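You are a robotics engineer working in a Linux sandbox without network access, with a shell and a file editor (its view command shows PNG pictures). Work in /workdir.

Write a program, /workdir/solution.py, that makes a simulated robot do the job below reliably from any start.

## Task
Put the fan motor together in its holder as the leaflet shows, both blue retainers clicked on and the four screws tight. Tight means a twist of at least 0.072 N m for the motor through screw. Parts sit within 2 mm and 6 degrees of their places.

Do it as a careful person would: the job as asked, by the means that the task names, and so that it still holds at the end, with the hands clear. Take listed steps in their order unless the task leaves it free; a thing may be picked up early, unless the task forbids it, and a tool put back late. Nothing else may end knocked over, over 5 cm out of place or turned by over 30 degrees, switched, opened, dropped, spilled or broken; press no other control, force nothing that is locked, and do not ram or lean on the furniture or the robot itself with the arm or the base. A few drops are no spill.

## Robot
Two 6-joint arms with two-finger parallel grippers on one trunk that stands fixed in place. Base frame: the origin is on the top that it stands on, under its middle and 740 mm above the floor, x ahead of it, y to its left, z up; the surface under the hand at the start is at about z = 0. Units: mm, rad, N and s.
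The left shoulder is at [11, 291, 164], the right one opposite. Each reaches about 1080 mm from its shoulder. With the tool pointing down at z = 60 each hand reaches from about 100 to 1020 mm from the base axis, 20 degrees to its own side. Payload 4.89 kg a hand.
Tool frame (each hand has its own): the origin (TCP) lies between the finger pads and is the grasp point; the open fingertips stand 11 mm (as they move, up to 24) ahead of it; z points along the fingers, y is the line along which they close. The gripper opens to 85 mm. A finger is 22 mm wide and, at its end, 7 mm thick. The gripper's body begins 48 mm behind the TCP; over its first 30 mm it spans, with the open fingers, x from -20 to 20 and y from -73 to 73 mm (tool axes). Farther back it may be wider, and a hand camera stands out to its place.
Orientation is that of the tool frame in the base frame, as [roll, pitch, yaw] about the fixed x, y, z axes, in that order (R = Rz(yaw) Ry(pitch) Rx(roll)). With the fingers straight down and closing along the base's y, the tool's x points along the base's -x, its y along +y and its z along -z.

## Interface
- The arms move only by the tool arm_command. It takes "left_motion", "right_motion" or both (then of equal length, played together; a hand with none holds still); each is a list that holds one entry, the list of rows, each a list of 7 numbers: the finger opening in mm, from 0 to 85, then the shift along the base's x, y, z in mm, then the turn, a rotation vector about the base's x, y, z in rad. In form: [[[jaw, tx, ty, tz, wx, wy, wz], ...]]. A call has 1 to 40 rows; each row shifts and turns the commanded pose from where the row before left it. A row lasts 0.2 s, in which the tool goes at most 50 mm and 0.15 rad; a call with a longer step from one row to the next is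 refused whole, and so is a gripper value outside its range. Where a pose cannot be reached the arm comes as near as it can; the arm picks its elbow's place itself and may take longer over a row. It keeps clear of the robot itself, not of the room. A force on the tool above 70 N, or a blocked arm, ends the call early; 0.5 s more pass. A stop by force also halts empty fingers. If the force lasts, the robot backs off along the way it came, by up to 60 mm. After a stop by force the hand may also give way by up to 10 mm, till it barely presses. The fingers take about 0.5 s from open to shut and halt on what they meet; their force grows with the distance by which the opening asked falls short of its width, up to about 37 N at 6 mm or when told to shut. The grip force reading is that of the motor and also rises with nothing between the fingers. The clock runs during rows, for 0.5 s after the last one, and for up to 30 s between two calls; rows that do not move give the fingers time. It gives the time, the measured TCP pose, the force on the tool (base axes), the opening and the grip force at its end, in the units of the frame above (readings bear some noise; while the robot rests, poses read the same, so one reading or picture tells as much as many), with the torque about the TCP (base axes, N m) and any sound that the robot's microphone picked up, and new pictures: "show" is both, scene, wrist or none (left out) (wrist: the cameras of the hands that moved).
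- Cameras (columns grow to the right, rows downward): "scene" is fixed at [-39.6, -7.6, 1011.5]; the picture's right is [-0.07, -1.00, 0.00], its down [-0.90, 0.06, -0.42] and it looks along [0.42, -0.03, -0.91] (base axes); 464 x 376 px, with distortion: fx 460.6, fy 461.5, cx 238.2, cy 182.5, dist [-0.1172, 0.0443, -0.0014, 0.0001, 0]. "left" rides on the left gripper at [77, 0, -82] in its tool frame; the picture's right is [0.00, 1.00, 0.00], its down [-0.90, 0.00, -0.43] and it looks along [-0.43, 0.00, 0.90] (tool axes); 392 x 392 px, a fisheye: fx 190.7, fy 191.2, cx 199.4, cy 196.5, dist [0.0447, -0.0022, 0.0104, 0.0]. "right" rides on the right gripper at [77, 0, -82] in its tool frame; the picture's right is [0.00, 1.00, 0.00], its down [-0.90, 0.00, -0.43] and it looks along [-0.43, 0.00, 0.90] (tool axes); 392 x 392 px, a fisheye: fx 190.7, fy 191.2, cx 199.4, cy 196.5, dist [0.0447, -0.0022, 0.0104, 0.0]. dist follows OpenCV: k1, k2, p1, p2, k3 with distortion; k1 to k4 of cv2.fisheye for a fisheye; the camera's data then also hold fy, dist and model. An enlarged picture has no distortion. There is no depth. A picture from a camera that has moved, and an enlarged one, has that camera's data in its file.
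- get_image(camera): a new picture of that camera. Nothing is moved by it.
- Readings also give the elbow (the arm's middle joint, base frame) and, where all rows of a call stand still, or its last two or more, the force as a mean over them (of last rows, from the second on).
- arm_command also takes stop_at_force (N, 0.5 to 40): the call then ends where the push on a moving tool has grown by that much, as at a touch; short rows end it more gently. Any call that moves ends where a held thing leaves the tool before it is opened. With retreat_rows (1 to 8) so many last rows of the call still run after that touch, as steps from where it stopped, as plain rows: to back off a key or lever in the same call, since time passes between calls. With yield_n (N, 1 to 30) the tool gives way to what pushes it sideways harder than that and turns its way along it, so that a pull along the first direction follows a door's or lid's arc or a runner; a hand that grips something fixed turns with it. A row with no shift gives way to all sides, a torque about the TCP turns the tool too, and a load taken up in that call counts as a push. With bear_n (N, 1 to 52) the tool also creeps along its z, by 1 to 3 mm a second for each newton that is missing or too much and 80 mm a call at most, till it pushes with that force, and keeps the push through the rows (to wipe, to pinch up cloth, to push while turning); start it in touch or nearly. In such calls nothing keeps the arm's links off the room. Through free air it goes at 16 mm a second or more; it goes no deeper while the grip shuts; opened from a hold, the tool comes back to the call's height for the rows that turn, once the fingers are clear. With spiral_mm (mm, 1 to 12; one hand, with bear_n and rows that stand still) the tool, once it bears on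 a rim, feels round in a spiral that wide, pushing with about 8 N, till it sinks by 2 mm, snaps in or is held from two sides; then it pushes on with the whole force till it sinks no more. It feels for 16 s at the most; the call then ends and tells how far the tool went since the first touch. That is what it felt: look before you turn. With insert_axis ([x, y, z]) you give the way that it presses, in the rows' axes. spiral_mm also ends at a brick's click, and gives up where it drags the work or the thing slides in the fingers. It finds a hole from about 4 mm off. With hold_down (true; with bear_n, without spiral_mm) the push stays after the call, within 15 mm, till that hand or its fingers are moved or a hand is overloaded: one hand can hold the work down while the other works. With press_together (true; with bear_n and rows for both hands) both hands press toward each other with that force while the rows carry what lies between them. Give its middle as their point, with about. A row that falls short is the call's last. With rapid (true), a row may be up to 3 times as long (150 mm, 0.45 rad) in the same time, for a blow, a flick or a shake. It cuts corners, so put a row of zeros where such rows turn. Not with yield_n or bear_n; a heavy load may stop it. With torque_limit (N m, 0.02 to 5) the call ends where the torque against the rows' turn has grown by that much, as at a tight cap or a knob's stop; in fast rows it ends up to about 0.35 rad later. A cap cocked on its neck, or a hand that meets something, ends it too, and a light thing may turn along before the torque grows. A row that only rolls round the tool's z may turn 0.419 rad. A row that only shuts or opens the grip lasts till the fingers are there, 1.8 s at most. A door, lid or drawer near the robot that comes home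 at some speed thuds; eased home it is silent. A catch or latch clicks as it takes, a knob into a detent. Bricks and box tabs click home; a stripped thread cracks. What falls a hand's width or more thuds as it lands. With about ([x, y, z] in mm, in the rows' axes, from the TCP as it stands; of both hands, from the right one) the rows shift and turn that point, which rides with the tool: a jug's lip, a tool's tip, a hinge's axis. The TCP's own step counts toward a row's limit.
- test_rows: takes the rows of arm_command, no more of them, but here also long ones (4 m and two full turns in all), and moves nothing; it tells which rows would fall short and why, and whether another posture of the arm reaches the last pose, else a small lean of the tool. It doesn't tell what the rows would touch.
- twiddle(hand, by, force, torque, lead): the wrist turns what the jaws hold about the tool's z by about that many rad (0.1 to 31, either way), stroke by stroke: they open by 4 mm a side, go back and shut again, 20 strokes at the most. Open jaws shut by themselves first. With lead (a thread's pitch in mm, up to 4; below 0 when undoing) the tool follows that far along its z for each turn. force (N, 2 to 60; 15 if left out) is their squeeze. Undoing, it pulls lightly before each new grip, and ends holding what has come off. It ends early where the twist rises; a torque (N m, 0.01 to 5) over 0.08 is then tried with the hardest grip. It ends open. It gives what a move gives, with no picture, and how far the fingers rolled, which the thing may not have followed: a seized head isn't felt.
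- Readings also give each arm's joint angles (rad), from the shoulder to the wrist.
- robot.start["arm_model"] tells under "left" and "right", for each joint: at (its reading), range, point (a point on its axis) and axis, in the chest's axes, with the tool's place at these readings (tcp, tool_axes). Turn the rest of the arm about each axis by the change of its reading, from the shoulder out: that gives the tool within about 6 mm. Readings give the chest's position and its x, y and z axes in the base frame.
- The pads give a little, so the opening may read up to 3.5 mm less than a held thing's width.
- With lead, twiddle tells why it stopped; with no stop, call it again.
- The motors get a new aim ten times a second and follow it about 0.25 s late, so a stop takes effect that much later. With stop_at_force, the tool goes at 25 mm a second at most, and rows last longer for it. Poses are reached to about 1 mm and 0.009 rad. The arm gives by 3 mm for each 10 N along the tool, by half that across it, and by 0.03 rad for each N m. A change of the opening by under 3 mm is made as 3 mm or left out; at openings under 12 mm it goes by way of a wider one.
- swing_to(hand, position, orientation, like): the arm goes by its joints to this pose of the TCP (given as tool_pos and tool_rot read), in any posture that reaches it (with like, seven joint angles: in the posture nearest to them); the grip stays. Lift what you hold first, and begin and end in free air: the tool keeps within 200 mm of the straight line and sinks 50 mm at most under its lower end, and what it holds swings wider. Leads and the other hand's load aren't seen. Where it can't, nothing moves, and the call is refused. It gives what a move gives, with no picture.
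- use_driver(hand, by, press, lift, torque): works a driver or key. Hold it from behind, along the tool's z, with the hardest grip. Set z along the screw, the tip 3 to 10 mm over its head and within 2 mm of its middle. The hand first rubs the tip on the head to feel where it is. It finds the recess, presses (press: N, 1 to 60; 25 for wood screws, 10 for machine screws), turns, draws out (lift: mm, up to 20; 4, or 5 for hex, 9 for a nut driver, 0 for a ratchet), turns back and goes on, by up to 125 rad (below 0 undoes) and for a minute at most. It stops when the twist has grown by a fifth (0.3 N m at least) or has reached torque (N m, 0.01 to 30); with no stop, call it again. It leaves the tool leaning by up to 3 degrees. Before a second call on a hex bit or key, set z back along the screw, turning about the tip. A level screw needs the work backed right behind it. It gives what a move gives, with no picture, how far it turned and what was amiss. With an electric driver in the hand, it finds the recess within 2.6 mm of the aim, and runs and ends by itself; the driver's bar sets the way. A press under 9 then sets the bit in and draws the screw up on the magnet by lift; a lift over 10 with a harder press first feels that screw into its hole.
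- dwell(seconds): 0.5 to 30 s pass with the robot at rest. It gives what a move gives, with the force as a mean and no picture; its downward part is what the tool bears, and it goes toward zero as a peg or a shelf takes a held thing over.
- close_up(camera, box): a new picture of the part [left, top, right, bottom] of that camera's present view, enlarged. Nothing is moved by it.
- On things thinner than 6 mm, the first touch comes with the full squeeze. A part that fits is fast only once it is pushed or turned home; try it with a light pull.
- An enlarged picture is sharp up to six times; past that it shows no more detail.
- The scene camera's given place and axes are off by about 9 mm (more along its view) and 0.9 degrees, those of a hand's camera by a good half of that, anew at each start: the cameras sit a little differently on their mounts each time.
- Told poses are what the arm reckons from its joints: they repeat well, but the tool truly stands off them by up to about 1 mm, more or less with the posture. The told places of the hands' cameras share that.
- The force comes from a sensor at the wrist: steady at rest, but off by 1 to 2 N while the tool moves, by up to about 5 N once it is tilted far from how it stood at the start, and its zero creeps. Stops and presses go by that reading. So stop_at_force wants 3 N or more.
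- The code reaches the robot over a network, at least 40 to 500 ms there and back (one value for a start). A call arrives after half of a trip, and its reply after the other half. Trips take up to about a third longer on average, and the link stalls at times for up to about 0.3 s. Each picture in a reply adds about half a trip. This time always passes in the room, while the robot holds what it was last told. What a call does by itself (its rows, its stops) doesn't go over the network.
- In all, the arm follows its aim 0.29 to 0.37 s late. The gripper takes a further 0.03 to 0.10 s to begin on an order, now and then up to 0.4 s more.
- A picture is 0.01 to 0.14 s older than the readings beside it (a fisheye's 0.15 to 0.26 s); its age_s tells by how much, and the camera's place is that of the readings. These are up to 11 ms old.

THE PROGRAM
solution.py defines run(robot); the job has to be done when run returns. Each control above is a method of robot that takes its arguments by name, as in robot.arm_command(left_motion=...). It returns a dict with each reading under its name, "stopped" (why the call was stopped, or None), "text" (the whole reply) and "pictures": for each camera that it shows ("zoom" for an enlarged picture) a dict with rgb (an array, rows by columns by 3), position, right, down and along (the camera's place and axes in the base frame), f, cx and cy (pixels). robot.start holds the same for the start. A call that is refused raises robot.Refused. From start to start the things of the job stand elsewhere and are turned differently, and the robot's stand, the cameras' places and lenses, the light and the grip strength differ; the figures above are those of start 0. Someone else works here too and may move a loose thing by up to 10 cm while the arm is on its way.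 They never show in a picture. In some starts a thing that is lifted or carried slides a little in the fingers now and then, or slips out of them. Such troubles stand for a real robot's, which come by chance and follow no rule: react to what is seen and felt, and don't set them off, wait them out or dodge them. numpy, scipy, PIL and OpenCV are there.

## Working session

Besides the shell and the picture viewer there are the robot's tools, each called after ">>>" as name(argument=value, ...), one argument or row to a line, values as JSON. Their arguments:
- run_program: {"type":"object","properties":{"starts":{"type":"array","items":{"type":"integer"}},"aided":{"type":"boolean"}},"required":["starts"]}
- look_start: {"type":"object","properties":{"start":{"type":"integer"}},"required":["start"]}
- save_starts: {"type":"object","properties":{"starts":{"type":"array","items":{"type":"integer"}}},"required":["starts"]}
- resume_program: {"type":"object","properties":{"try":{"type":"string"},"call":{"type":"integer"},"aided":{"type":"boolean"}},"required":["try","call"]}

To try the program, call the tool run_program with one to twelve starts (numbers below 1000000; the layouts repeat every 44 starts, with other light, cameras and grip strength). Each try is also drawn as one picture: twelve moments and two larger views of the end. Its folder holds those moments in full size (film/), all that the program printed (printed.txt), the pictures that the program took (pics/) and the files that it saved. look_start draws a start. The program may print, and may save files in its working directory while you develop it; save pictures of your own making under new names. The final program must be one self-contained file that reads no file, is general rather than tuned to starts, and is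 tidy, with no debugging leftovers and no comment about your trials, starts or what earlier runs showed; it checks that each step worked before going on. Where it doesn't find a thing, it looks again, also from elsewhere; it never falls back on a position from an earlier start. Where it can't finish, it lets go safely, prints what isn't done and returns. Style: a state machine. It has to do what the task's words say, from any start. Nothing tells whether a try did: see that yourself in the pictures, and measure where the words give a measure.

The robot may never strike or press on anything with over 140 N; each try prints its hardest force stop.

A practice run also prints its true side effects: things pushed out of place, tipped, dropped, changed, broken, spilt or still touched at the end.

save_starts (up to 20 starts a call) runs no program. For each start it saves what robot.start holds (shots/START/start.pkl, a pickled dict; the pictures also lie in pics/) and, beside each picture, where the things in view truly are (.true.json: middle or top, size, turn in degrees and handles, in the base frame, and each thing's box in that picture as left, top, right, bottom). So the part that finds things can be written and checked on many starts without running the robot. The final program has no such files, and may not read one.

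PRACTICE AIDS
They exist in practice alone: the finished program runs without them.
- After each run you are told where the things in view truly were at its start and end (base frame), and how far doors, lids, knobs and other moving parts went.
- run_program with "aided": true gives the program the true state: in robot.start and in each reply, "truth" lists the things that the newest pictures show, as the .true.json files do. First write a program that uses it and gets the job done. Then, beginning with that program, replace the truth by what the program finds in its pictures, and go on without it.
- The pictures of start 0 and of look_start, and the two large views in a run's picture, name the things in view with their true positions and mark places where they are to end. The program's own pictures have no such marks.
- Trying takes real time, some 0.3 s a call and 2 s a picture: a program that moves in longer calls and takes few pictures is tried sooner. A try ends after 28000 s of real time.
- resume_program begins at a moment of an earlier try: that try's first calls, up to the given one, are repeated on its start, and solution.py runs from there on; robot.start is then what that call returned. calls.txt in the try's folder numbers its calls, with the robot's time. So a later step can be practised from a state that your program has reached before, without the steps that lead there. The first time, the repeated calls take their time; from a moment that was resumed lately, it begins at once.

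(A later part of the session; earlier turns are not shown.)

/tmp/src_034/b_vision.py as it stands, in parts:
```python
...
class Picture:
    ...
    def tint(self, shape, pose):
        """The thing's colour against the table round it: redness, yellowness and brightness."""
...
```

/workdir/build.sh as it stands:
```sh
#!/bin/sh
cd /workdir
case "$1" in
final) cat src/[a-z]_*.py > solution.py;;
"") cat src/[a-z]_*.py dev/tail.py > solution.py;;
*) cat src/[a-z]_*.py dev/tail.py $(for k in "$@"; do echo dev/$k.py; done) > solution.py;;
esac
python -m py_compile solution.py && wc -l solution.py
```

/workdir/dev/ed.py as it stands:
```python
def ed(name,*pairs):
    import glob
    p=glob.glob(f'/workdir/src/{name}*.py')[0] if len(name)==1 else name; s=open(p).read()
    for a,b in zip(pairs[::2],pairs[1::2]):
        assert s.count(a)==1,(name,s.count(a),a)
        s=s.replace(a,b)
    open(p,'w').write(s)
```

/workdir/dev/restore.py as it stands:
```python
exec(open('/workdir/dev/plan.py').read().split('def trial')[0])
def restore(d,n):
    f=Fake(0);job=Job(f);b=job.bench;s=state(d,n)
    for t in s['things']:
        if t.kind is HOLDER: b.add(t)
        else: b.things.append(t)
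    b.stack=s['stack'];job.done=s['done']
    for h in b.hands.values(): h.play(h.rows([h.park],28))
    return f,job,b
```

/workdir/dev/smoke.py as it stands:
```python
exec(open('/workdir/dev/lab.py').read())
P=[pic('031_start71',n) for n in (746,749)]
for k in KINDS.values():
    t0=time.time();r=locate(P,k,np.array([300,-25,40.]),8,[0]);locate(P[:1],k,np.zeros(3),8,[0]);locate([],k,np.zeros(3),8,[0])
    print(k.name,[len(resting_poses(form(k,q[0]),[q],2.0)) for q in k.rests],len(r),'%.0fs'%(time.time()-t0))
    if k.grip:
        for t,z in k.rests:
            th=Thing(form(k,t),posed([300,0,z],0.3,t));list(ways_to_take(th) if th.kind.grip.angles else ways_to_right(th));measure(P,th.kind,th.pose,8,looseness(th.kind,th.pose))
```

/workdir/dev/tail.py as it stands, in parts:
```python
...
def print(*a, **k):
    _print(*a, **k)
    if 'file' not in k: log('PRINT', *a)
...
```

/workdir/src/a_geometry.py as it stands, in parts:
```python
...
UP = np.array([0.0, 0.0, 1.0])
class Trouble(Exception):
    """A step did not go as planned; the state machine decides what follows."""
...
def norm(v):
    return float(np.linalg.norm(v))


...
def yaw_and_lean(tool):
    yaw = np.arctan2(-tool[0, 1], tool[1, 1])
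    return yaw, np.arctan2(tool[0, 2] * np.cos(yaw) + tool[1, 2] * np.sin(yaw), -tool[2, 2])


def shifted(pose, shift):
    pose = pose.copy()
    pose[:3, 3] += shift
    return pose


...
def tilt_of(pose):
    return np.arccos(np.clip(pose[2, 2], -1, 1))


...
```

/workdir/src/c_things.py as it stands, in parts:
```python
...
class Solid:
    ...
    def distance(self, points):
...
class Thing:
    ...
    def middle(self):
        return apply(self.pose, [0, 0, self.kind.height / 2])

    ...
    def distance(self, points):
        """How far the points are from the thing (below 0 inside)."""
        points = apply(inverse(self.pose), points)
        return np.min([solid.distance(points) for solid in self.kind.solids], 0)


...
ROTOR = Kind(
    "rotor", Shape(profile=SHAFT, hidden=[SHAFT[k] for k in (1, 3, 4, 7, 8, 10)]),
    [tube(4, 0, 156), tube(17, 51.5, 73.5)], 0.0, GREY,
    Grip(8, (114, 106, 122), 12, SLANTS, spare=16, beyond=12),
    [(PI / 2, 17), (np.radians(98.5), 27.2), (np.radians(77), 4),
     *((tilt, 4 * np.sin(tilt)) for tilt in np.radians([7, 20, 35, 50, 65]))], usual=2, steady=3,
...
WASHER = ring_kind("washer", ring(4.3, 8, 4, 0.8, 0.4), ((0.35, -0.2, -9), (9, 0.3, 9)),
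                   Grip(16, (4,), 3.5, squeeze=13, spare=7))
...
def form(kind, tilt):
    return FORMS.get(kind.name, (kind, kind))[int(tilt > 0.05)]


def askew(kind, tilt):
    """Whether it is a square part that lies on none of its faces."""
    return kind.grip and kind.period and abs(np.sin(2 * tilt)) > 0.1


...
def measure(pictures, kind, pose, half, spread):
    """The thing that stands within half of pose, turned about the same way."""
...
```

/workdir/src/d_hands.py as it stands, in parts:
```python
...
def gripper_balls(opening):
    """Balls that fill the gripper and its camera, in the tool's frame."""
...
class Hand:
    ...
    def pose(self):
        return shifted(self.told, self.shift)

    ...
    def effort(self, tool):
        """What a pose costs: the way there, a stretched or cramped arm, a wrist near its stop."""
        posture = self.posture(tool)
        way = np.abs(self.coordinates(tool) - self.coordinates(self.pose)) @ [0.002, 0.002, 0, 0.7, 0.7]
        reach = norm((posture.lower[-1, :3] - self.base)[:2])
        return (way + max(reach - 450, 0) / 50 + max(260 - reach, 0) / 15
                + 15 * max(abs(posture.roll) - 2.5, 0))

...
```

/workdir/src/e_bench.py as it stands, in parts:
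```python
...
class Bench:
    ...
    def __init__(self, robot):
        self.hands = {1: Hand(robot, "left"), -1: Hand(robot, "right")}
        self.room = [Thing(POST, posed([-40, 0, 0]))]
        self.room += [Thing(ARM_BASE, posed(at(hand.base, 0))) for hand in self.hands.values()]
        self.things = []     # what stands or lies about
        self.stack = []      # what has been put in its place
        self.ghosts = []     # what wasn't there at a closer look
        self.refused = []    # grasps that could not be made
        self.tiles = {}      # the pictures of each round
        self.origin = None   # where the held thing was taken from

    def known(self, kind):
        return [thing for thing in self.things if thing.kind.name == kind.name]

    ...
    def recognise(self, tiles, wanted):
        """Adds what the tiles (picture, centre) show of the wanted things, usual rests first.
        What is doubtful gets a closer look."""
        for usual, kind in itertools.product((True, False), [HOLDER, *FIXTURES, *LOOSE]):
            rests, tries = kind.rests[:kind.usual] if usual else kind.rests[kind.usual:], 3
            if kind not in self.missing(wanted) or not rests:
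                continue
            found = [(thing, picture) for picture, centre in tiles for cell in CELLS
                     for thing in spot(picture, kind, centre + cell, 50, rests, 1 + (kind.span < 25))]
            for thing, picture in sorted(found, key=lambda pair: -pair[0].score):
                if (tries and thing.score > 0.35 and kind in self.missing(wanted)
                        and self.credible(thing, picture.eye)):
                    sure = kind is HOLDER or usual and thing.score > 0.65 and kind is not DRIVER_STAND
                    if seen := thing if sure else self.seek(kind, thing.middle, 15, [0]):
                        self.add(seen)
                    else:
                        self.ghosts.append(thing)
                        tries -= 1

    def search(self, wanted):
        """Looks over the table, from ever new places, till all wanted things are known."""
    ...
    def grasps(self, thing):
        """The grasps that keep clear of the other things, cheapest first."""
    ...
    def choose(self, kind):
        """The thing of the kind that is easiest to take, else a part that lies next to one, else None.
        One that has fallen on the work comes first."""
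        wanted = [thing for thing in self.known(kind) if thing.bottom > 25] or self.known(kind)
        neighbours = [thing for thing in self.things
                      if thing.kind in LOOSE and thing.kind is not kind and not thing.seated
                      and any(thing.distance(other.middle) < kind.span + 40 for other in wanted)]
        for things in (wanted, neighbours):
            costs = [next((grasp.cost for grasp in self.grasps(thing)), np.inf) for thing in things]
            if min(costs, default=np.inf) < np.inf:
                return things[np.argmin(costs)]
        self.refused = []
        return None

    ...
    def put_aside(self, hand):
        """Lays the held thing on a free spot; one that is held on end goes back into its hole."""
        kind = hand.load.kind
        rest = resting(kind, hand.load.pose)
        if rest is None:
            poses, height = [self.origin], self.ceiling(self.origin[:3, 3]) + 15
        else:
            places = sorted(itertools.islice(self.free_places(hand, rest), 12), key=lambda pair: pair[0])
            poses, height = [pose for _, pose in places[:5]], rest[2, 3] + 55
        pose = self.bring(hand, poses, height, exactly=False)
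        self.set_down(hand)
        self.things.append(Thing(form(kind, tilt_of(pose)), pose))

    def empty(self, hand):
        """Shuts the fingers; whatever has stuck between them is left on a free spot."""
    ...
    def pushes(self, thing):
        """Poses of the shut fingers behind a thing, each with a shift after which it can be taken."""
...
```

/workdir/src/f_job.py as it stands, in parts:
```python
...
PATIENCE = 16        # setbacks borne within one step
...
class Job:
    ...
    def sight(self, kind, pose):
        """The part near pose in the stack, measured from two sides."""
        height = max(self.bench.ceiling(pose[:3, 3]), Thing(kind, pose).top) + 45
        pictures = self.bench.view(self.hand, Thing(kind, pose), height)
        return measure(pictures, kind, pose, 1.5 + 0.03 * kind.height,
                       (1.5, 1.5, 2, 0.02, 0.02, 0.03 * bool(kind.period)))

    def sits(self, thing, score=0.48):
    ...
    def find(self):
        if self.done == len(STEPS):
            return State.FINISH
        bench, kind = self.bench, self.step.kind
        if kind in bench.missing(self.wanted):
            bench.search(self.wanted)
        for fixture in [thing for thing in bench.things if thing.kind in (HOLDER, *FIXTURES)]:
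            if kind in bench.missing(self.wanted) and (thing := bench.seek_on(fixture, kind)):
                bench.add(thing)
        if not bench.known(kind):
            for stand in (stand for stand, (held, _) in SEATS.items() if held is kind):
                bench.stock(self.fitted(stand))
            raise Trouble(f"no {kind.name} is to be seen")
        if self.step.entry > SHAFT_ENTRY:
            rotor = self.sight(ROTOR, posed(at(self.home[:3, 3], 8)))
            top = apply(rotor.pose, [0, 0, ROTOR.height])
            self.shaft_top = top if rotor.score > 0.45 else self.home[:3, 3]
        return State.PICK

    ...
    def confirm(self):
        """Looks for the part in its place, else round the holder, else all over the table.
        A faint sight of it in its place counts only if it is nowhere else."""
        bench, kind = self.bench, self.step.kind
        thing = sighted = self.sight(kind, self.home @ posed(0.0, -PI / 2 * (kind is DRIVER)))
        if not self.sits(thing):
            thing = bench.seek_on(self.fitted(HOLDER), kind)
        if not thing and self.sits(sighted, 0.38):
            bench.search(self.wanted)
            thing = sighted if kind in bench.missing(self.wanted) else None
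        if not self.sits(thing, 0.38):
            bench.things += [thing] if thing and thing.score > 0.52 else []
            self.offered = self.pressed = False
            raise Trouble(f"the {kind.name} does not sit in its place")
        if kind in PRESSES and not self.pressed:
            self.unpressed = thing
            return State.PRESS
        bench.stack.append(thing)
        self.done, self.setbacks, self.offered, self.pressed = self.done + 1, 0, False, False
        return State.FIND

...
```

```bash
cd /workdir && python - <<'E'
import re,glob,collections,numpy as np
R=collections.defaultdict(list)
for f in sorted(glob.glob('runs/03[1-5]_*/log.txt')+glob.glob('runs/029_*/log.txt')):
    L=open(f).read().split('\n')
    for a,b in zip(L,L[1:]):
        m=re.search(r'measure (.*) (\S+) tint \[(.*)\]',a); s=re.search(r'sighted (.*) foot \[(.*?)\].* sc (\S+) miss.*?(d=\[(.*)\])?$',b)
        if m and s and m[1] in('washer','bush','felt ring','retainer','sleeve'):
            d=np.linalg.norm(np.array(s[5].split(),float)) if s[5] else 0
            R[m[1],float(s[2].split()[2])>75,d<4].append([float(s[3]),*map(float,m[3].split())])
for k,v in sorted(R.items()):
    v=np.array(v);print(k,len(v),'score',np.percentile(v[:,0],[0,5,50,100]).round(2),'red',np.percentile(v[:,1],[0,5,50,100]).round(2),'yel',np.percentile(v[:,2],[0,5,50,100]).round(2))
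E
```

```text
('bush', False, np.False_) 3 score [0.16 0.16 0.17 0.19] red [0.04 0.04 0.05 0.06] yel [0.02 0.02 0.03 0.03]
('bush', False, np.True_) 43 score [0.16 0.72 0.82 0.9 ] red [0.04 0.35 0.4  0.41] yel [0.05 0.58 0.66 0.7 ]
('bush', True, np.False_) 1 score [0.16 0.16 0.16 0.16] red [0.01 0.01 0.01 0.01] yel [0. 0. 0. 0.]
('bush', True, np.True_) 23 score [0.47 0.51 0.59 0.65] red [0.28 0.29 0.31 0.35] yel [0.39 0.39 0.41 0.46]
('felt ring', False, np.False_) 5 score [0.28 0.28 0.29 0.42] red [0.1  0.1  0.1  0.12] yel [0.09 0.12 0.28 0.35]
('felt ring', False, np.True_) 73 score [0.63 0.66 0.72 0.81] red [0.08 0.1  0.11 0.15] yel [0.29 0.3  0.33 0.37]
('felt ring', True, np.False_) 1 score [0.36 0.36 0.36 0.36] red [0.11 0.11 0.11 0.11] yel [0.05 0.05 0.05 0.05]
('felt ring', True, np.True_) 36 score [0.51 0.54 0.62 0.66] red [0.08 0.09 0.11 0.15] yel [0.3  0.31 0.32 0.36]
('retainer', False, np.False_) 1 score [0.44 0.44 0.44 0.44] red [0.12 0.12 0.12 0.12] yel [0.32 0.32 0.32 0.32]
('retainer', False, np.True_) 83 score [0.45 0.71 0.79 0.85] red [-0.12 -0.09 -0.04  0.13] yel [-0.08 -0.05 -0.02  0.34]
('retainer', True, np.False_) 2 score [0.32 0.32 0.34 0.37] red [0.09 0.09 0.1  0.11] yel [0.29 0.29 0.3  0.31]
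('retainer', True, np.True_) 45 score [0.32 0.52 0.59 0.62] red [-0.37 -0.37 -0.3   0.08] yel [-0.4  -0.39 -0.35  0.28]
('sleeve', True, np.False_) 1 score [0.07 0.07 0.07 0.07] red [0.08 0.08 0.08 0.08] yel [0.07 0.07 0.07 0.07]
('sleeve', True, np.True_) 37 score [0.46 0.5  0.57 0.64] red [0.03 0.04 0.05 0.09] yel [0.01 0.01 0.04 0.06]
('washer', False, np.False_) 1 score [0.5 0.5 0.5 0.5] red [-0.01 -0.01 -0.01 -0.01] yel [-0.01 -0.01 -0.01 -0.01]
('washer', False, np.True_) 40 score [0.74 0.79 0.84 0.91] red [0.97 1.   1.16 1.28] yel [0.12 0.23 0.39 0.47]
('washer', True, np.False_) 2 score [0.21 0.21 0.26 0.3 ] red [0.03 0.03 0.06 0.08] yel [0.04 0.04 0.04 0.05]
('washer', True, np.True_) 37 score [0.52 0.54 0.59 0.64] red [0.51 0.59 0.72 0.92] yel [0.04 0.05 0.07 0.1 ]
```

```bash
cd /workdir && export OMP_NUM_THREADS=1 && cp -r src /tmp/src_035 && python - <<'E'
exec(open('/workdir/dev/ed.py').read())
ed('f', '''        return measure(pictures, kind, pose, 1.5 + 0.03 * kind.height,
                       (1.5, 1.5, 2, 0.02, 0.02, 0.03 * bool(kind.period)))
''', '''        thing = measure(pictures, kind, pose, 1.5 + 0.03 * kind.height,
                        (1.5, 1.5, 2, 0.02, 0.02, 0.03 * bool(kind.period)))
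        if kind is WASHER and all(p.tint(kind.shape, thing.pose)[0] < kind.tint[0][0] for p in pictures):
            thing.score = 0.0    # what isn't red is the retainer's rim, which is of its size
        return thing
''', '''            raise Trouble(f"no {kind.name} is to be seen")
''', '''            self.setbacks += PATIENCE // 4    # each place has been looked at already
            raise Trouble(f"no {kind.name} is to be seen")
''', '''        bench.stack.append(thing)
''', '''        bench.stack.append(thing)
        bench.moved = []
''')
ed('e', '''        self.refused = []    # grasps that could not be made
''', '''        self.refused = []    # grasps that could not be made
        self.moved = []      # what has been put aside within this step
''', '''                      and any(thing.distance(other.middle) < kind.span + 40 for other in wanted)]
''', '''                      and thing not in self.moved
                      and any(thing.distance(other.middle) < kind.span + 40 for other in wanted)]
''', '''        self.things.append(Thing(form(kind, tilt_of(pose)), pose))
''', '''        self.things.append(Thing(form(kind, tilt_of(pose)), pose))
        self.moved.append(self.things[-1])
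''', '''            rests, tries = kind.rests[:kind.usual] if usual else kind.rests[kind.usual:], 3
''', '''            rests = kind.rests[:kind.usual] if usual else kind.rests[kind.usual:]
            rests, tries = [rest for rest in rests if not askew(kind, rest[0])], 3
''')
E
awk 'length>110 {print FILENAME":"FNR": "length}' src/*.py
cat > /tmp/t_p.py <<'E'
exec(open('/workdir/dev/restore.py').read())
d,n=sys.argv[1],int(sys.argv[2])
f,job,b=restore(d,n)
t=b.known(ROTOR)[0]
print(d,t.middle.round(),t.pose[:3,3].round(),[(o.kind.name[:7],o.middle[:2].round()) for o in b.things if o is not t and o.distance(t.middle)<110])
print('grasps',len(list(b.grasps(t))))
flat=Thing(ROTOR,shifted(t.pose,(17-t.middle[2])*UP));b.things.remove(t);print('flat grasps',len(list(b.grasps(flat))))
t0=time.time()
for k,(tool,shift) in enumerate(itertools.islice(b.pushes(t),5)):
    print(k,tool[:3,3].round(),np.degrees(yaw_and_lean(tool)).round(),shift.round(),[round(float(max(b.effort(h,p,gripper_balls(0)) for p in (tool,shifted(tool,shift)))),1) for h in b.hands.values()],'%.0fs'%(time.time()-t0),flush=True)
print('end %.0f'%(time.time()-t0))
E
(timeout 150 python /tmp/t_p.py 035_start114 377 > /tmp/a.txt 2>&1 & timeout 150 python /tmp/t_p.py 035_start110 426 > /tmp/b.txt 2>&1; wait); cat /tmp/a.txt /tmp/b.txt
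```

```text
035_start114 [346. 263.  21.] [320. 336.  21.] [('rotor s', array([406., 220.])), ('front e', array([470., 242.]))]
grasps 0
flat grasps 0
0 [346. 176.  30.] [180.   0.] [ 0. 60.  0.] [9.6, 8.7] 1s
1 [346. 176.  30.] [-0.  0.] [ 0. 60.  0.] [0.4, 6.5] 1s
2 [344. 176.  31.] [180.  15.] [ 0. 66.  0.] [inf, 9.5] 1s
3 [348. 176.  31.] [-0. 15.] [ 0. 54.  0.] [5.8, 6.1] 1s
4 [348. 176.  31.] [180. -15.] [ 0. 54.  0.] [14.3, 8.3] 1s
end 1
035_start110 [517.  16.  17.] [531.  93.  17.] [('leaflet', array([630.,  74.])), ('bush', array([486.,   7.]))]
grasps 0
flat grasps 0
0 [514. 106.  28.] [-0. 30.] [  -0. -146.    0.] [3.5, 11.3] 12s
1 [514. 106.  28.] [180. -30.] [  -0. -146.    0.] [6.7, 15.3] 12s
2 [508. 106.  26.] [180. -45.] [  -0. -146.    0.] [inf, inf] 12s
3 [513. 106.  26.] [180. -45.] [  -0. -146.    0.] [inf, inf] 13s
4 [512. 106.  26.] [-0.  0.] [  -0. -168.    0.] [5.0, 11.2] 13s
end 13
```

```bash
cd /workdir && export OMP_NUM_THREADS=1 && timeout 300 python dev/smoke.py 2>&1 | tail -3; ./build.sh final && grep -n "log(\|open(\|pickle\|truth\|INJECT" solution.py; tail -4 solution.py; cp solution.py /tmp/final_036.py; md5sum solution.py
```

```text
bush [1, 13, 13, 13, 13] 2 0s
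sleeve [1, 13, 13, 13, 13] 0 0s
screw [26, 1] 2 0s
1857 solution.py
264:        first, second = (cv2.Sobel(np.log(image + 25), cv2.CV_32F, *order, scale=1 / 8)
275:        colours = [np.log(self.sample(self.project(p[self.shows(p)])[None])[0] + 12)


def run(robot):
    Job(robot).run()
357fd9047a7fab62cae5a8663c1fb992  solution.py
```

>>> run_program(
  starts=[32,33,34,35,36,37,38,39,40,41,42,43],
  aided=false,
)

```text
start 32: the program ran to its end; ended at 1597 s after 801 calls; force stops 0; side effects: none; picture: runs/036_start32/film.png
truly, at the start (base frame, mm): rear end shield middle [457.0, 18.0, 17.0], turned 150.0 degrees; wound stator middle [152.0, 39.0, 21.0], turned 146.0 degrees; front end shield middle [325.0, 173.0, 18.0], turned -3.0 degrees; motor rotor middle [344.0, 324.0, 17.0], turned -42.0 degrees; black spacer sleeve middle [329.0, 92.0, 5.0], turned -157.0 degrees; oil felt ring middle [183.0, 124.0, 5.0], turned 172.0 degrees; bronze bush middle [241.0, 72.0, 6.0], turned -140.0 degrees; red thrust washer middle [239.0, -235.0, 2.0], turned -88.0 degrees; oil felt ring middle [315.0, -172.0, 5.0], turned -82.0 degrees; bronze bush middle [254.0, -279.0, 6.0], turned 100.0 degrees; red thrust washer middle [308.0, -270.0, 2.0], turned -126.0 degrees; blue bearing retainer middle [501.0, -149.0, 5.0], turned -2.0 degrees; blue bearing retainer middle [242.0, -157.0, 5.0], turned 117.0 degrees; motor through screw middle [410.0, -190.0, 30.0], turned -90.0 degrees; motor through screw middle [410.0, -220.0, 30.0], turned -90.0 degrees; motor through screw middle [410.0, -250.0, 30.0], turned -90.0 degrees
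truly, at the end (base frame, mm): rear end shield middle [320.0, -25.0, 47.0], turned -180.0 degrees; wound stator middle [320.0, -25.0, 70.0], turned 180.0 degrees; front end shield middle [320.0, -25.0, 93.0], turned 0.0 degrees; motor rotor middle [320.0, -26.0, 86.0], turned -14.0 degrees; black spacer sleeve middle [320.0, -26.0, 86.0], turned 169.0 degrees; oil felt ring middle [320.0, -26.0, 111.0], turned 178.0 degrees; bronze bush middle [320.0, -26.0, 46.0], turned -138.0 degrees; red thrust washer middle [320.0, -26.0, 93.0], turned -65.0 degrees; oil felt ring middle [320.0, -26.0, 45.0], turned -83.0 degrees; bronze bush middle [320.0, -26.0, 112.0], turned 59.0 degrees; red thrust washer middle [320.0, -26.0, 56.0], turned -122.0 degrees; blue bearing retainer middle [320.0, -25.0, 116.0], turned -1.0 degrees; blue bearing retainer middle [320.0, -25.0, 51.0], turned 131.0 degrees; motor through screw middle [295.0, -1.0, 78.0], turned 3.0 degrees; motor through screw middle [344.0, -50.0, 78.0], turned -178.0 degrees; motor through screw middle [344.0, -1.0, 78.0], turned 15.0 degrees

start 33: the program ran to its end; ended at 1846 s after 926 calls; force stops 0; side effects: none; picture: runs/036_start33/film.png
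truly, at the start (base frame, mm): rear end shield middle [54.0, 150.0, 17.0], turned 144.0 degrees; wound stator middle [144.0, 2.0, 21.0], turned -70.0 degrees; front end shield middle [277.0, 143.0, 18.0], turned 135.0 degrees; motor rotor middle [208.0, 319.0, 17.0], turned 160.0 degrees; black spacer sleeve middle [258.0, -209.0, 5.0], turned 73.0 degrees; oil felt ring middle [170.0, -138.0, 5.0], turned 151.0 degrees; bronze bush middle [123.0, -170.0, 6.0], turned -65.0 degrees; red thrust washer middle [162.0, -292.0, 2.0], turned -101.0 degrees; oil felt ring middle [450.0, -279.0, 5.0], turned 96.0 degrees; bronze bush middle [427.0, -223.0, 6.0], turned -179.0 degrees; red thrust washer middle [174.0, -227.0, 2.0], turned -89.0 degrees; blue bearing retainer middle [180.0, 145.0, 5.0], turned 22.0 degrees; blue bearing retainer middle [250.0, -69.0, 5.0], turned 155.0 degrees; motor through screw middle [360.0, -140.0, 30.0], turned -90.0 degrees; motor through screw middle [360.0, -170.0, 30.0], turned -90.0 degrees; motor through screw middle [360.0, -200.0, 30.0], turned -90.0 degrees
truly, at the end (base frame, mm): rear end shield middle [270.0, 25.0, 47.0], turned -90.0 degrees; wound stator middle [270.0, 26.0, 70.0], turned -90.0 degrees; front end shield middle [270.0, 26.0, 93.0], turned 180.0 degrees; motor rotor middle [270.0, 26.0, 86.0], turned 79.0 degrees; black spacer sleeve middle [270.0, 26.0, 86.0], turned 103.0 degrees; oil felt ring middle [270.0, 25.0, 45.0], turned 151.0 degrees; bronze bush middle [270.0, 25.0, 112.0], turned -80.0 degrees; red thrust washer middle [270.0, 26.0, 93.0], turned -164.0 degrees; oil felt ring middle [270.0, 25.0, 111.0], turned 52.0 degrees; bronze bush middle [270.0, 25.0, 46.0], turned 169.0 degrees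; red thrust washer middle [270.0, 25.0, 56.0], turned -69.0 degrees; blue bearing retainer middle [270.0, 25.0, 51.0], turned 22.0 degrees; blue bearing retainer middle [270.0, 26.0, 116.0], turned 170.0 degrees; motor through screw middle [246.0, 50.0, 78.0], turned -9.0 degrees; motor through screw middle [295.0, 1.0, 78.0], turned 176.0 degrees; motor through screw middle [246.0, 1.0, 78.0], turned -119.0 degrees

start 34: the program ran to its end; ended at 1753 s after 842 calls; force stops 0; side effects: none; picture: runs/036_start34/film.png
truly, at the start (base frame, mm): rear end shield middle [378.0, 358.0, 17.0], turned 8.0 degrees; wound stator middle [219.0, -139.0, 21.0], turned 149.0 degrees; front end shield middle [470.0, 44.0, 18.0], turned -63.0 degrees; motor rotor middle [488.0, 194.0, 17.0], turned -19.0 degrees; black spacer sleeve middle [210.0, -48.0, 5.0], turned 145.0 degrees; oil felt ring middle [152.0, -26.0, 5.0], turned -78.0 degrees; bronze bush middle [85.0, -183.0, 6.0], turned 56.0 degrees; red thrust washer middle [211.0, -284.0, 2.0], turned -124.0 degrees; oil felt ring middle [353.0, -88.0, 5.0], turned -167.0 degrees; bronze bush middle [513.0, 126.0, 6.0], turned -90.0 degrees; red thrust washer middle [208.0, -242.0, 2.0], turned -66.0 degrees; blue bearing retainer middle [298.0, -175.0, 5.0], turned -130.0 degrees; blue bearing retainer middle [303.0, -74.0, 5.0], turned -97.0 degrees; motor through screw middle [410.0, -140.0, 30.0], turned -90.0 degrees; motor through screw middle [410.0, -170.0, 30.0], turned -90.0 degrees; electric cross screwdriver middle [419.0, -335.0, 159.0], turned -90.0 degrees
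truly, at the end (base frame, mm): rear end shield middle [320.0, 25.0, 47.0], turned 0.0 degrees; wound stator middle [320.0, 25.0, 70.0], turned 180.0 degrees; front end shield middle [320.0, 25.0, 93.0], turned -90.0 degrees; motor rotor middle [320.0, 25.0, 86.0], turned -22.0 degrees; bronze bush middle [320.0, 25.0, 112.0], turned 40.0 degrees; oil felt ring middle [320.0, 25.0, 45.0], turned -138.0 degrees; bronze bush middle [320.0, 25.0, 46.0], turned -89.0 degrees; blue bearing retainer middle [320.0, 25.0, 116.0], turned -82.0 degrees; motor through screw middle [295.0, 1.0, 78.0], turned -124.0 degrees; motor through screw middle [296.0, 50.0, 78.0], turned 3.0 degrees; motor through screw middle [344.0, 1.0, 78.0], turned -166.0 degrees; motor through screw middle [345.0, 50.0, 78.0], turned 4.0 degrees; electric cross screwdriver middle [420.0, -333.0, 159.0], turned -90.0 degrees
truly, parts that move: way bar (green end pushed in: it drives in; red: o slides from -5 (shut) to 5 (open) mm: 5 at the start, 5 to 5 on the way, 5 at the end

start 35: the program ran to its end; ended at 1714 s after 792 calls; force stops 0; side effects: none; picture: runs/036_start35/film.png
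truly, at the start (base frame, mm): rear end shield middle [416.0, -62.0, 17.0], turned -118.0 degrees; wound stator middle [314.0, 146.0, 21.0], turned -173.0 degrees; front end shield middle [524.0, 332.0, 18.0], turned 98.0 degrees; motor rotor middle [427.0, 104.0, 17.0], turned -2.0 degrees; black spacer sleeve middle [274.0, -213.0, 5.0], turned -96.0 degrees; oil felt ring middle [145.0, 5.0, 5.0], turned 75.0 degrees; bronze bush middle [170.0, -179.0, 6.0], turned 56.0 degrees; red thrust washer middle [290.0, -160.0, 2.0], turned -86.0 degrees; oil felt ring middle [236.0, -160.0, 5.0], turned 173.0 degrees; bronze bush middle [157.0, 88.0, 6.0], turned -22.0 degrees; red thrust washer middle [185.0, -240.0, 2.0], turned -61.0 degrees; blue bearing retainer middle [285.0, -104.0, 5.0], turned -1.0 degrees; blue bearing retainer middle [216.0, 132.0, 5.0], turned -105.0 degrees; motor through screw middle [360.0, -140.0, 30.0], turned -90.0 degrees; motor through screw middle [360.0, -170.0, 30.0], turned -90.0 degrees; motor through screw middle [360.0, -200.0, 30.0], turned -90.0 degrees
truly, at the end (base frame, mm): rear end shield middle [270.0, 25.0, 47.0], turned -90.0 degrees; wound stator middle [270.0, 25.0, 70.0], turned 180.0 degrees; front end shield middle [270.0, 25.0, 93.0], turned 90.0 degrees; motor rotor middle [270.0, 25.0, 86.0], turned 2.0 degrees; black spacer sleeve middle [270.0, 25.0, 86.0], turned -90.0 degrees; bronze bush middle [270.0, 25.0, 112.0], turned 69.0 degrees; red thrust washer middle [270.0, 25.0, 56.0], turned -91.0 degrees; oil felt ring middle [270.0, 25.0, 45.0], turned 169.0 degrees; blue bearing retainer middle [270.0, 25.0, 51.0], turned 13.0 degrees; blue bearing retainer middle [270.0, 25.0, 116.0], turned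 -75.0 degrees; motor through screw middle [246.0, 49.0, 78.0], turned -12.0 degrees; motor through screw middle [295.0, 0.0, 78.0], turned -168.0 degrees; motor through screw middle [246.0, 0.0, 78.0], turned -17.0 degrees; motor through screw middle [295.0, 49.0, 78.0], turned -20.0 degrees; electric cross screwdriver middle [370.0, -332.0, 159.0], turned -90.0 degrees

start 36: the program ran to its end; ended at 2033 s after 874 calls; force stops 0; side effects: none; picture: runs/036_start36/film.png
truly, at the start (base frame, mm): rear end shield middle [239.0, 209.0, 17.0], turned 180.0 degrees; wound stator middle [204.0, 104.0, 21.0], turned -138.0 degrees; front end shield middle [423.0, 198.0, 18.0], turned -2.0 degrees; motor rotor middle [460.0, 147.0, 17.0], turned 132.0 degrees; oil felt ring middle [276.0, -80.0, 5.0], turned -168.0 degrees; bronze bush middle [547.0, -222.0, 6.0], turned -158.0 degrees; red thrust washer middle [341.0, -128.0, 2.0], turned -73.0 degrees; oil felt ring middle [378.0, -7.0, 5.0], turned -6.0 degrees; bronze bush middle [455.0, -39.0, 6.0], turned -58.0 degrees; red thrust washer middle [228.0, -187.0, 2.0], turned -112.0 degrees; blue bearing retainer middle [489.0, 38.0, 5.0], turned -27.0 degrees; blue bearing retainer middle [196.0, -6.0, 5.0], turned 34.0 degrees; motor through screw middle [410.0, -90.0, 30.0], turned -90.0 degrees; motor through screw middle [410.0, -120.0, 30.0], turned -90.0 degrees; motor through screw middle [410.0, -150.0, 30.0], turned -90.0 degrees; motor through screw middle [410.0, -180.0, 30.0], turned -90.0 degrees
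truly, at the end (base frame, mm): rear end shield middle [320.0, 75.0, 47.0], turned -180.0 degrees; wound stator middle [321.0, 75.0, 70.0], turned -180.0 degrees; front end shield middle [321.0, 75.0, 93.0], turned 1.0 degrees; motor rotor middle [321.0, 75.0, 86.0], turned 103.0 degrees; oil felt ring middle [321.0, 75.0, 45.0], turned -169.0 degrees; bronze bush middle [321.0, 75.0, 112.0], turned -157.0 degrees; red thrust washer middle [321.0, 76.0, 56.0], turned -75.0 degrees; oil felt ring middle [321.0, 75.0, 111.0], turned -6.0 degrees; bronze bush middle [321.0, 75.0, 46.0], turned -56.0 degrees; red thrust washer middle [321.0, 75.0, 93.0], turned -113.0 degrees; blue bearing retainer middle [321.0, 75.0, 116.0], turned -27.0 degrees; blue bearing retainer middle [320.0, 75.0, 51.0], turned 33.0 degrees; motor through screw middle [296.0, 99.0, 78.0], turned -5.0 degrees; motor through screw middle [345.0, 50.0, 78.0], turned -167.0 degrees; motor through screw middle [296.0, 50.0, 78.0], turned -121.0 degrees; motor through screw middle [345.0, 99.0, 78.0], turned -18.0 degrees
pick: the fingers did not close on the sleeve
pick: the sleeve is no longer where it was seen

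start 37: the program ran to its end; ended at 1653 s after 814 calls; force stops 0; side effects: none; picture: runs/036_start37/film.png
truly, at the start (base frame, mm): rear end shield middle [248.0, 221.0, 17.0], turned -144.0 degrees; wound stator middle [477.0, -46.0, 21.0], turned 9.0 degrees; front end shield middle [309.0, 385.0, 18.0], turned 116.0 degrees; motor rotor middle [428.0, 190.0, 17.0], turned -130.0 degrees; black spacer sleeve middle [329.0, -50.0, 5.0], turned -31.0 degrees; oil felt ring middle [475.0, -178.0, 5.0], turned 132.0 degrees; bronze bush middle [94.0, -3.0, 6.0], turned -42.0 degrees; red thrust washer middle [288.0, -248.0, 2.0], turned -115.0 degrees; oil felt ring middle [254.0, -153.0, 5.0], turned -91.0 degrees; bronze bush middle [171.0, -228.0, 6.0], turned -130.0 degrees; red thrust washer middle [232.0, -107.0, 2.0], turned -121.0 degrees; blue bearing retainer middle [375.0, -22.0, 5.0], turned 139.0 degrees; blue bearing retainer middle [115.0, 54.0, 5.0], turned 145.0 degrees; motor through screw middle [410.0, -90.0, 30.0], turned -90.0 degrees; motor through screw middle [410.0, -120.0, 30.0], turned -90.0 degrees; motor through screw middle [410.0, -150.0, 30.0], turned -90.0 degrees
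truly, at the end (base frame, mm): rear end shield middle [320.0, 75.0, 47.0], turned 179.0 degrees; wound stator middle [320.0, 75.0, 70.0], turned 0.0 degrees; front end shield middle [320.0, 75.0, 93.0], turned 89.0 degrees; motor rotor middle [320.0, 75.0, 86.0], turned 157.0 degrees; black spacer sleeve middle [319.0, 76.0, 86.0], turned -64.0 degrees; oil felt ring middle [319.0, 75.0, 111.0], turned 102.0 degrees; bronze bush middle [319.0, 75.0, 112.0], turned -28.0 degrees; red thrust washer middle [319.0, 76.0, 93.0], turned -112.0 degrees; oil felt ring middle [320.0, 75.0, 45.0], turned -92.0 degrees; bronze bush middle [320.0, 75.0, 46.0], turned -121.0 degrees; red thrust washer middle [320.0, 75.0, 56.0], turned -118.0 degrees; blue bearing retainer middle [320.0, 75.0, 51.0], turned 139.0 degrees; blue bearing retainer middle [320.0, 75.0, 116.0], turned -170.0 degrees; motor through screw middle [296.0, 100.0, 78.0], turned 0.0 degrees; motor through screw middle [344.0, 50.0, 78.0], turned -177.0 degrees; motor through screw middle [295.0, 51.0, 78.0], turned -119.0 degrees

start 38: the program ran to its end; ended at 4060 s after 2100 calls; force stops 0; side effects: none; picture: runs/036_start38/film.png
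truly, at the start (base frame, mm): rear end shield middle [442.0, 19.0, 17.0], turned -113.0 degrees; wound stator middle [439.0, 254.0, 21.0], turned -105.0 degrees; front end shield middle [405.0, 388.0, 18.0], turned -177.0 degrees; motor rotor middle [105.0, 269.0, 17.0], turned 117.0 degrees; black spacer sleeve middle [162.0, 138.0, 5.0], turned -72.0 degrees; oil felt ring middle [356.0, 183.0, 5.0], turned -2.0 degrees; red thrust washer middle [349.0, -261.0, 2.0], turned -82.0 degrees; oil felt ring middle [209.0, 3.0, 5.0], turned 75.0 degrees; bronze bush middle [274.0, 164.0, 6.0], turned 77.0 degrees; red thrust washer middle [242.0, -234.0, 2.0], turned -113.0 degrees; blue bearing retainer middle [278.0, -101.0, 5.0], turned -63.0 degrees; blue bearing retainer middle [202.0, -173.0, 5.0], turned -81.0 degrees; motor through screw middle [410.0, -90.0, 30.0], turned -90.0 degrees; motor through screw middle [410.0, -120.0, 30.0], turned -90.0 degrees; motor through screw middle [410.0, -150.0, 30.0], turned -90.0 degrees; motor through screw middle [410.0, -180.0, 30.0], turned -90.0 degrees
truly, at the end (base frame, mm): rear end shield middle [320.0, 75.0, 47.0], turned -90.0 degrees; wound stator middle [320.0, 76.0, 70.0], turned -90.0 degrees; front end shield middle [320.0, 76.0, 93.0], turned -180.0 degrees; motor rotor middle [320.0, 76.0, 86.0], turned 79.0 degrees; black spacer sleeve middle [321.0, 76.0, 86.0], turned -73.0 degrees; oil felt ring middle [320.0, 75.0, 119.0], turned -30.0 degrees; bronze bush middle [320.0, 76.0, 112.0], turned -74.0 degrees; red thrust washer middle [321.0, 76.0, 93.0], turned -86.0 degrees; oil felt ring middle [320.0, 75.0, 45.0], turned 77.0 degrees; bronze bush middle [320.0, 76.0, 46.0], turned 78.0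 degrees; red thrust washer middle [320.0, 76.0, 56.0], turned -80.0 degrees; blue bearing retainer middle [320.0, 75.0, 51.0], turned -62.0 degrees; blue bearing retainer middle [202.0, -173.0, 5.0], turned -81.0 degrees; motor through screw middle [296.0, 100.0, 78.0], turned -10.0 degrees; motor through screw middle [344.0, 51.0, 78.0], turned 178.0 degrees; motor through screw middle [295.0, 51.0, 78.0], turned -118.0 degrees
place: the rotor does not go into its place
place: the rotor does not go into its place
confirm: the felt ring does not sit in its place
pick: neither hand can get at the felt ring
nudge: neither hand can get at the felt ring
pick: neither hand can get at the felt ring
nudge: neither hand can get at the felt ring
pick: neither hand can get at the felt ring
nudge: neither hand can get at the felt ring
pick: neither hand can get at the felt ring
nudge: neither hand can get at the felt ring
pick: neither hand can get at the felt ring
nudge: neither hand can get at the felt ring
pick: neither hand can get at the felt ring
not done: felt ring
not done: retainer

start 39: the program ran to its end; ended at 1947 s after 1044 calls; force stops 0; side effects: none; picture: runs/036_start39/film.png
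truly, at the start (base frame, mm): rear end shield middle [379.0, 177.0, 17.0], turned -23.0 degrees; wound stator middle [441.0, 422.0, 21.0], turned 19.0 degrees; front end shield middle [183.0, 125.0, 18.0], turned 97.0 degrees; motor rotor middle [196.0, 277.0, 17.0], turned -156.0 degrees; black spacer sleeve middle [289.0, -152.0, 5.0], turned 29.0 degrees; oil felt ring middle [415.0, 38.0, 5.0], turned 150.0 degrees; bronze bush middle [454.0, -56.0, 6.0], turned -61.0 degrees; oil felt ring middle [456.0, 252.0, 5.0], turned -55.0 degrees; bronze bush middle [243.0, -250.0, 6.0], turned -4.0 degrees; red thrust washer middle [334.0, -89.0, 2.0], turned -129.0 degrees; blue bearing retainer middle [528.0, -239.0, 5.0], turned 16.0 degrees; blue bearing retainer middle [485.0, -130.0, 5.0], turned -26.0 degrees; motor through screw middle [410.0, -90.0, 30.0], turned -90.0 degrees; motor through screw middle [410.0, -120.0, 30.0], turned -90.0 degrees; motor through screw middle [410.0, -150.0, 30.0], turned -90.0 degrees; motor through screw middle [410.0, -180.0, 30.0], turned -90.0 degrees
truly, at the end (base frame, mm): rear end shield middle [320.0, 75.0, 47.0], turned 0.0 degrees; wound stator middle [320.0, 75.0, 70.0], turned 1.0 degrees; front end shield middle [320.0, 75.0, 93.0], turned 90.0 degrees; motor rotor middle [320.0, 75.0, 86.0], turned 82.0 degrees; black spacer sleeve middle [321.0, 75.0, 86.0], turned 25.0 degrees; oil felt ring middle [320.0, 75.0, 111.0], turned 123.0 degrees; bronze bush middle [320.0, 75.0, 46.0], turned -64.0 degrees; oil felt ring middle [320.0, 75.0, 45.0], turned -65.0 degrees; bronze bush middle [320.0, 75.0, 112.0], turned 27.0 degrees; red thrust washer middle [320.0, 75.0, 56.0], turned -130.0 degrees; blue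 bearing retainer middle [320.0, 75.0, 116.0], turned 77.0 degrees; blue bearing retainer middle [320.0, 75.0, 51.0], turned -26.0 degrees; motor through screw middle [295.0, 100.0, 78.0], turned -11.0 degrees; motor through screw middle [345.0, 51.0, 78.0], turned -170.0 degrees; motor through screw middle [296.0, 51.0, 78.0], turned -128.0 degrees; motor through screw middle [344.0, 100.0, 78.0], turned -14.0 degrees
pick: the felt ring is not where the fingers took it
pick: the felt ring is no longer where it was seen
pick: the front end shield slipped out of the left hand
pick: the retainer slipped out of the left hand
pick: the retainer is no longer where it was seen

start 40: the program ran to its end; ended at 2451 s after 1171 calls; force stops 0; side effects: none; picture: runs/036_start40/film.png
truly, at the start (base frame, mm): rear end shield middle [305.0, 172.0, 17.0], turned -102.0 degrees; wound stator middle [125.0, 103.0, 21.0], turned -108.0 degrees; front end shield middle [424.0, 65.0, 18.0], turned -136.0 degrees; motor rotor middle [183.0, -46.0, 17.0], turned -28.0 degrees; black spacer sleeve middle [188.0, -232.0, 5.0], turned 179.0 degrees; oil felt ring middle [331.0, -202.0, 5.0], turned -139.0 degrees; bronze bush middle [427.0, -99.0, 6.0], turned -77.0 degrees; red thrust washer middle [343.0, -353.0, 2.0], turned -75.0 degrees; oil felt ring middle [218.0, -339.0, 5.0], turned 91.0 degrees; bronze bush middle [352.0, -124.0, 6.0], turned -161.0 degrees; red thrust washer middle [356.0, -263.0, 2.0], turned -110.0 degrees; blue bearing retainer middle [224.0, -164.0, 5.0], turned 116.0 degrees; blue bearing retainer middle [473.0, -159.0, 5.0], turned -73.0 degrees; motor through screw middle [410.0, -190.0, 30.0], turned -90.0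 degrees; motor through screw middle [410.0, -220.0, 30.0], turned -90.0 degrees; motor through screw middle [410.0, -250.0, 30.0], turned -90.0 degrees
truly, at the end (base frame, mm): rear end shield middle [320.0, -25.0, 47.0], turned -90.0 degrees; wound stator middle [320.0, -25.0, 70.0], turned -90.0 degrees; front end shield middle [320.0, -25.0, 93.0], turned -180.0 degrees; motor rotor middle [320.0, -26.0, 86.0], turned 34.0 degrees; black spacer sleeve middle [320.0, -25.0, 86.0], turned 178.0 degrees; oil felt ring middle [320.0, -25.0, 45.0], turned -139.0 degrees; bronze bush middle [320.0, -25.0, 46.0], turned -78.0 degrees; red thrust washer middle [320.0, -25.0, 93.0], turned -74.0 degrees; oil felt ring middle [320.0, -25.0, 111.0], turned 56.0 degrees; bronze bush middle [320.0, -25.0, 112.0], turned -158.0 degrees; red thrust washer middle [320.0, -26.0, 56.0], turned -107.0 degrees; blue bearing retainer middle [320.0, -25.0, 51.0], turned 116.0 degrees; blue bearing retainer middle [320.0, -25.0, 116.0], turned -28.0 degrees; motor through screw middle [296.0, -1.0, 78.0], turned -6.0 degrees; motor through screw middle [344.0, -50.0, 78.0], turned -174.0 degrees; motor through screw middle [345.0, -1.0, 78.0], turned 23.0 degrees
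pick: the rotor is not where the fingers took it
place: the rotor is not where the fingers took it
pick: the rotor is no longer where it was seen
find: no rotor is to be seen

start 41: the program ran to its end; ended at 1139 s after 557 calls; force stops 0; side effects: motor screw4 is still touched; picture: runs/036_start41/film.png
truly, at the start (base frame, mm): rear end shield middle [180.0, -60.0, 17.0], turned -49.0 degrees; wound stator middle [248.0, 113.0, 21.0], turned 86.0 degrees; front end shield middle [453.0, 103.0, 18.0], turned 143.0 degrees; motor rotor middle [397.0, -150.0, 17.0], turned -55.0 degrees; black spacer sleeve middle [326.0, -135.0, 5.0], turned 29.0 degrees; oil felt ring middle [442.0, -98.0, 5.0], turned -135.0 degrees; bronze bush middle [328.0, -358.0, 6.0], turned -15.0 degrees; red thrust washer middle [320.0, -181.0, 2.0], turned -84.0 degrees; oil felt ring middle [193.0, -305.0, 5.0], turned 137.0 degrees; bronze bush middle [437.0, 7.0, 6.0], turned -56.0 degrees; red thrust washer middle [323.0, -272.0, 2.0], turned -118.0 degrees; blue bearing retainer middle [187.0, -225.0, 5.0], turned 17.0 degrees; blue bearing retainer middle [480.0, -200.0, 5.0], turned 116.0 degrees; motor through screw middle [410.0, -190.0, 30.0], turned -90.0 degrees; motor through screw middle [410.0, -220.0, 30.0], turned -90.0 degrees; motor through screw middle [410.0, -250.0, 30.0], turned -90.0 degrees
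truly, at the end (base frame, mm): rear end shield middle [321.0, -25.0, 47.0], turned -90.0 degrees; wound stator middle [321.0, -24.0, 70.0], turned 90.0 degrees; front end shield middle [321.0, -24.0, 94.0], turned 180.0 degrees; motor rotor middle [321.0, -24.0, 86.0], turned -143.0 degrees; black spacer sleeve middle [321.0, -24.0, 86.0], turned 54.0 degrees; oil felt ring middle [321.0, -24.0, 45.0], turned -167.0 degrees; bronze bush middle [328.0, -358.0, 6.0], turned -15.0 degrees; red thrust washer middle [321.0, -24.0, 93.0], turned -90.0 degrees; oil felt ring middle [193.0, -305.0, 5.0], turned 137.0 degrees; bronze bush middle [321.0, -25.0, 46.0], turned -56.0 degrees; red thrust washer middle [321.0, -25.0, 56.0], turned -128.0 degrees; blue bearing retainer middle [187.0, -225.0, 5.0], turned 17.0 degrees; blue bearing retainer middle [321.0, -25.0, 51.0], turned 117.0 degrees; motor through screw middle [410.0, -190.0, 30.0], turned -90.0 degrees; motor through screw middle [410.0, -220.0, 30.0], turned -90.0 degrees; motor through screw middle [345.0, 0.0, 83.0], turned 152.0 degrees
pick: the front end shield is no longer where it was seen
pick: the front end shield slipped out of the left hand
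place: the screw is not where the fingers took it
place: the screw is not where the fingers took it
pick: the screw is no longer where it was seen
recover: the stuck thing can't be brought to its place
put_aside: the stuck thing can't be brought to its place
put_aside: the stuck thing can't be brought to its place
put_aside: the stuck thing can't be brought to its place
put_aside: the stuck thing can't be brought to its place
put_aside: the stuck thing can't be brought to its place
put_aside: the stuck thing can't be brought to its place
not done: screw
not done: screw
not done: screw
not done: driver
not done: bush
not done: felt ring
not done: retainer
finish: the stuck thing can't be brought to its place

start 42: the program ran to its end; ended at 1563 s after 787 calls; force stops 0; side effects: none; picture: runs/036_start42/film.png
truly, at the start (base frame, mm): rear end shield middle [197.0, 253.0, 17.0], turned -148.0 degrees; wound stator middle [415.0, -45.0, 21.0], turned 163.0 degrees; front end shield middle [357.0, 114.0, 18.0], turned -170.0 degrees; motor rotor middle [152.0, 66.0, 17.0], turned 119.0 degrees; black spacer sleeve middle [356.0, 274.0, 5.0], turned 69.0 degrees; oil felt ring middle [156.0, -302.0, 5.0], turned 178.0 degrees; bronze bush middle [434.0, -149.0, 6.0], turned -47.0 degrees; red thrust washer middle [225.0, -265.0, 2.0], turned -116.0 degrees; oil felt ring middle [317.0, -373.0, 5.0], turned -73.0 degrees; bronze bush middle [482.0, 92.0, 6.0], turned -114.0 degrees; red thrust washer middle [200.0, -209.0, 2.0], turned -51.0 degrees; blue bearing retainer middle [215.0, -95.0, 5.0], turned 97.0 degrees; blue bearing retainer middle [477.0, -153.0, 5.0], turned -71.0 degrees; motor through screw middle [410.0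, -190.0, 30.0], turned -90.0 degrees; motor through screw middle [410.0, -220.0, 30.0], turned -90.0 degrees; motor through screw middle [410.0, -250.0, 30.0], turned -90.0 degrees
truly, at the end (base frame, mm): rear end shield middle [320.0, -24.0, 47.0], turned -180.0 degrees; wound stator middle [320.0, -25.0, 70.0], turned -180.0 degrees; front end shield middle [320.0, -25.0, 93.0], turned -180.0 degrees; motor rotor middle [320.0, -24.0, 86.0], turned 93.0 degrees; black spacer sleeve middle [320.0, -24.0, 86.0], turned 67.0 degrees; bronze bush middle [320.0, -24.0, 112.0], turned -34.0 degrees; red thrust washer middle [320.0, -24.0, 93.0], turned -108.0 degrees; bronze bush middle [320.0, -24.0, 46.0], turned -111.0 degrees; red thrust washer middle [320.0, -25.0, 56.0], turned -33.0 degrees; blue bearing retainer middle [320.0, -24.0, 51.0], turned 97.0 degrees; blue bearing retainer middle [320.0, -25.0, 116.0], turned -71.0 degrees; motor through screw middle [295.0, 0.0, 78.0], turned -2.0 degrees; motor through screw middle [344.0, -49.0, 78.0], turned -161.0 degrees; motor through screw middle [344.0, 0.0, 78.0], turned 8.0 degrees; motor through screw middle [295.0, -49.0, 78.0], turned -167.0 degrees; electric cross screwdriver middle [422.0, -382.0, 159.0], turned -90.0 degrees

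start 43: the program ran to its end; ended at 1657 s after 841 calls; force stops 0; side effects: none; picture: runs/036_start43/film.png
truly, at the start (base frame, mm): rear end shield middle [371.0, 337.0, 17.0], turned 82.0 degrees; wound stator middle [315.0, 190.0, 21.0], turned 66.0 degrees; front end shield middle [463.0, 116.0, 18.0], turned -60.0 degrees; motor rotor middle [208.0, 46.0, 17.0], turned -161.0 degrees; black spacer sleeve middle [366.0, -349.0, 5.0], turned 46.0 degrees; oil felt ring middle [365.0, -115.0, 5.0], turned 111.0 degrees; bronze bush middle [224.0, -100.0, 6.0], turned 5.0 degrees; red thrust washer middle [226.0, -165.0, 2.0], turned -87.0 degrees; oil felt ring middle [124.0, 25.0, 5.0], turned -107.0 degrees; bronze bush middle [376.0, 107.0, 6.0], turned 129.0 degrees; red thrust washer middle [211.0, -216.0, 2.0], turned -84.0 degrees; blue bearing retainer middle [450.0, -35.0, 5.0], turned 8.0 degrees; blue bearing retainer middle [479.0, -238.0, 5.0], turned -141.0 degrees; motor through screw middle [410.0, -140.0, 30.0], turned -90.0 degrees; motor through screw middle [410.0, -170.0, 30.0], turned -90.0 degrees; motor through screw middle [410.0, -200.0, 30.0], turned -90.0 degrees
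truly, at the end (base frame, mm): rear end shield middle [320.0, 25.0, 47.0], turned 90.0 degrees; wound stator middle [319.0, 25.0, 70.0], turned 90.0 degrees; front end shield middle [320.0, 25.0, 93.0], turned -90.0 degrees; motor rotor middle [320.0, 25.0, 86.0], turned -176.0 degrees; black spacer sleeve middle [320.0, 26.0, 86.0], turned 48.0 degrees; oil felt ring middle [320.0, 25.0, 45.0], turned 154.0 degrees; bronze bush middle [320.0, 26.0, 46.0], turned 5.0 degrees; red thrust washer middle [320.0, 26.0, 56.0], turned -64.0 degrees; bronze bush middle [320.0, 25.0, 112.0], turned 131.0 degrees; red thrust washer middle [320.0, 26.0, 93.0], turned -58.0 degrees; blue bearing retainer middle [320.0, 25.0, 51.0], turned 9.0 degrees; blue bearing retainer middle [320.0, 25.0, 116.0], turned -155.0 degrees; motor through screw middle [295.0, 1.0, 78.0], turned -115.0 degrees; motor through screw middle [295.0, 50.0, 78.0], turned 1.0 degrees; motor through screw middle [344.0, 1.0, 78.0], turned -171.0 degrees; motor through screw middle [344.0, 50.0, 78.0], turned 96.0 degrees
```

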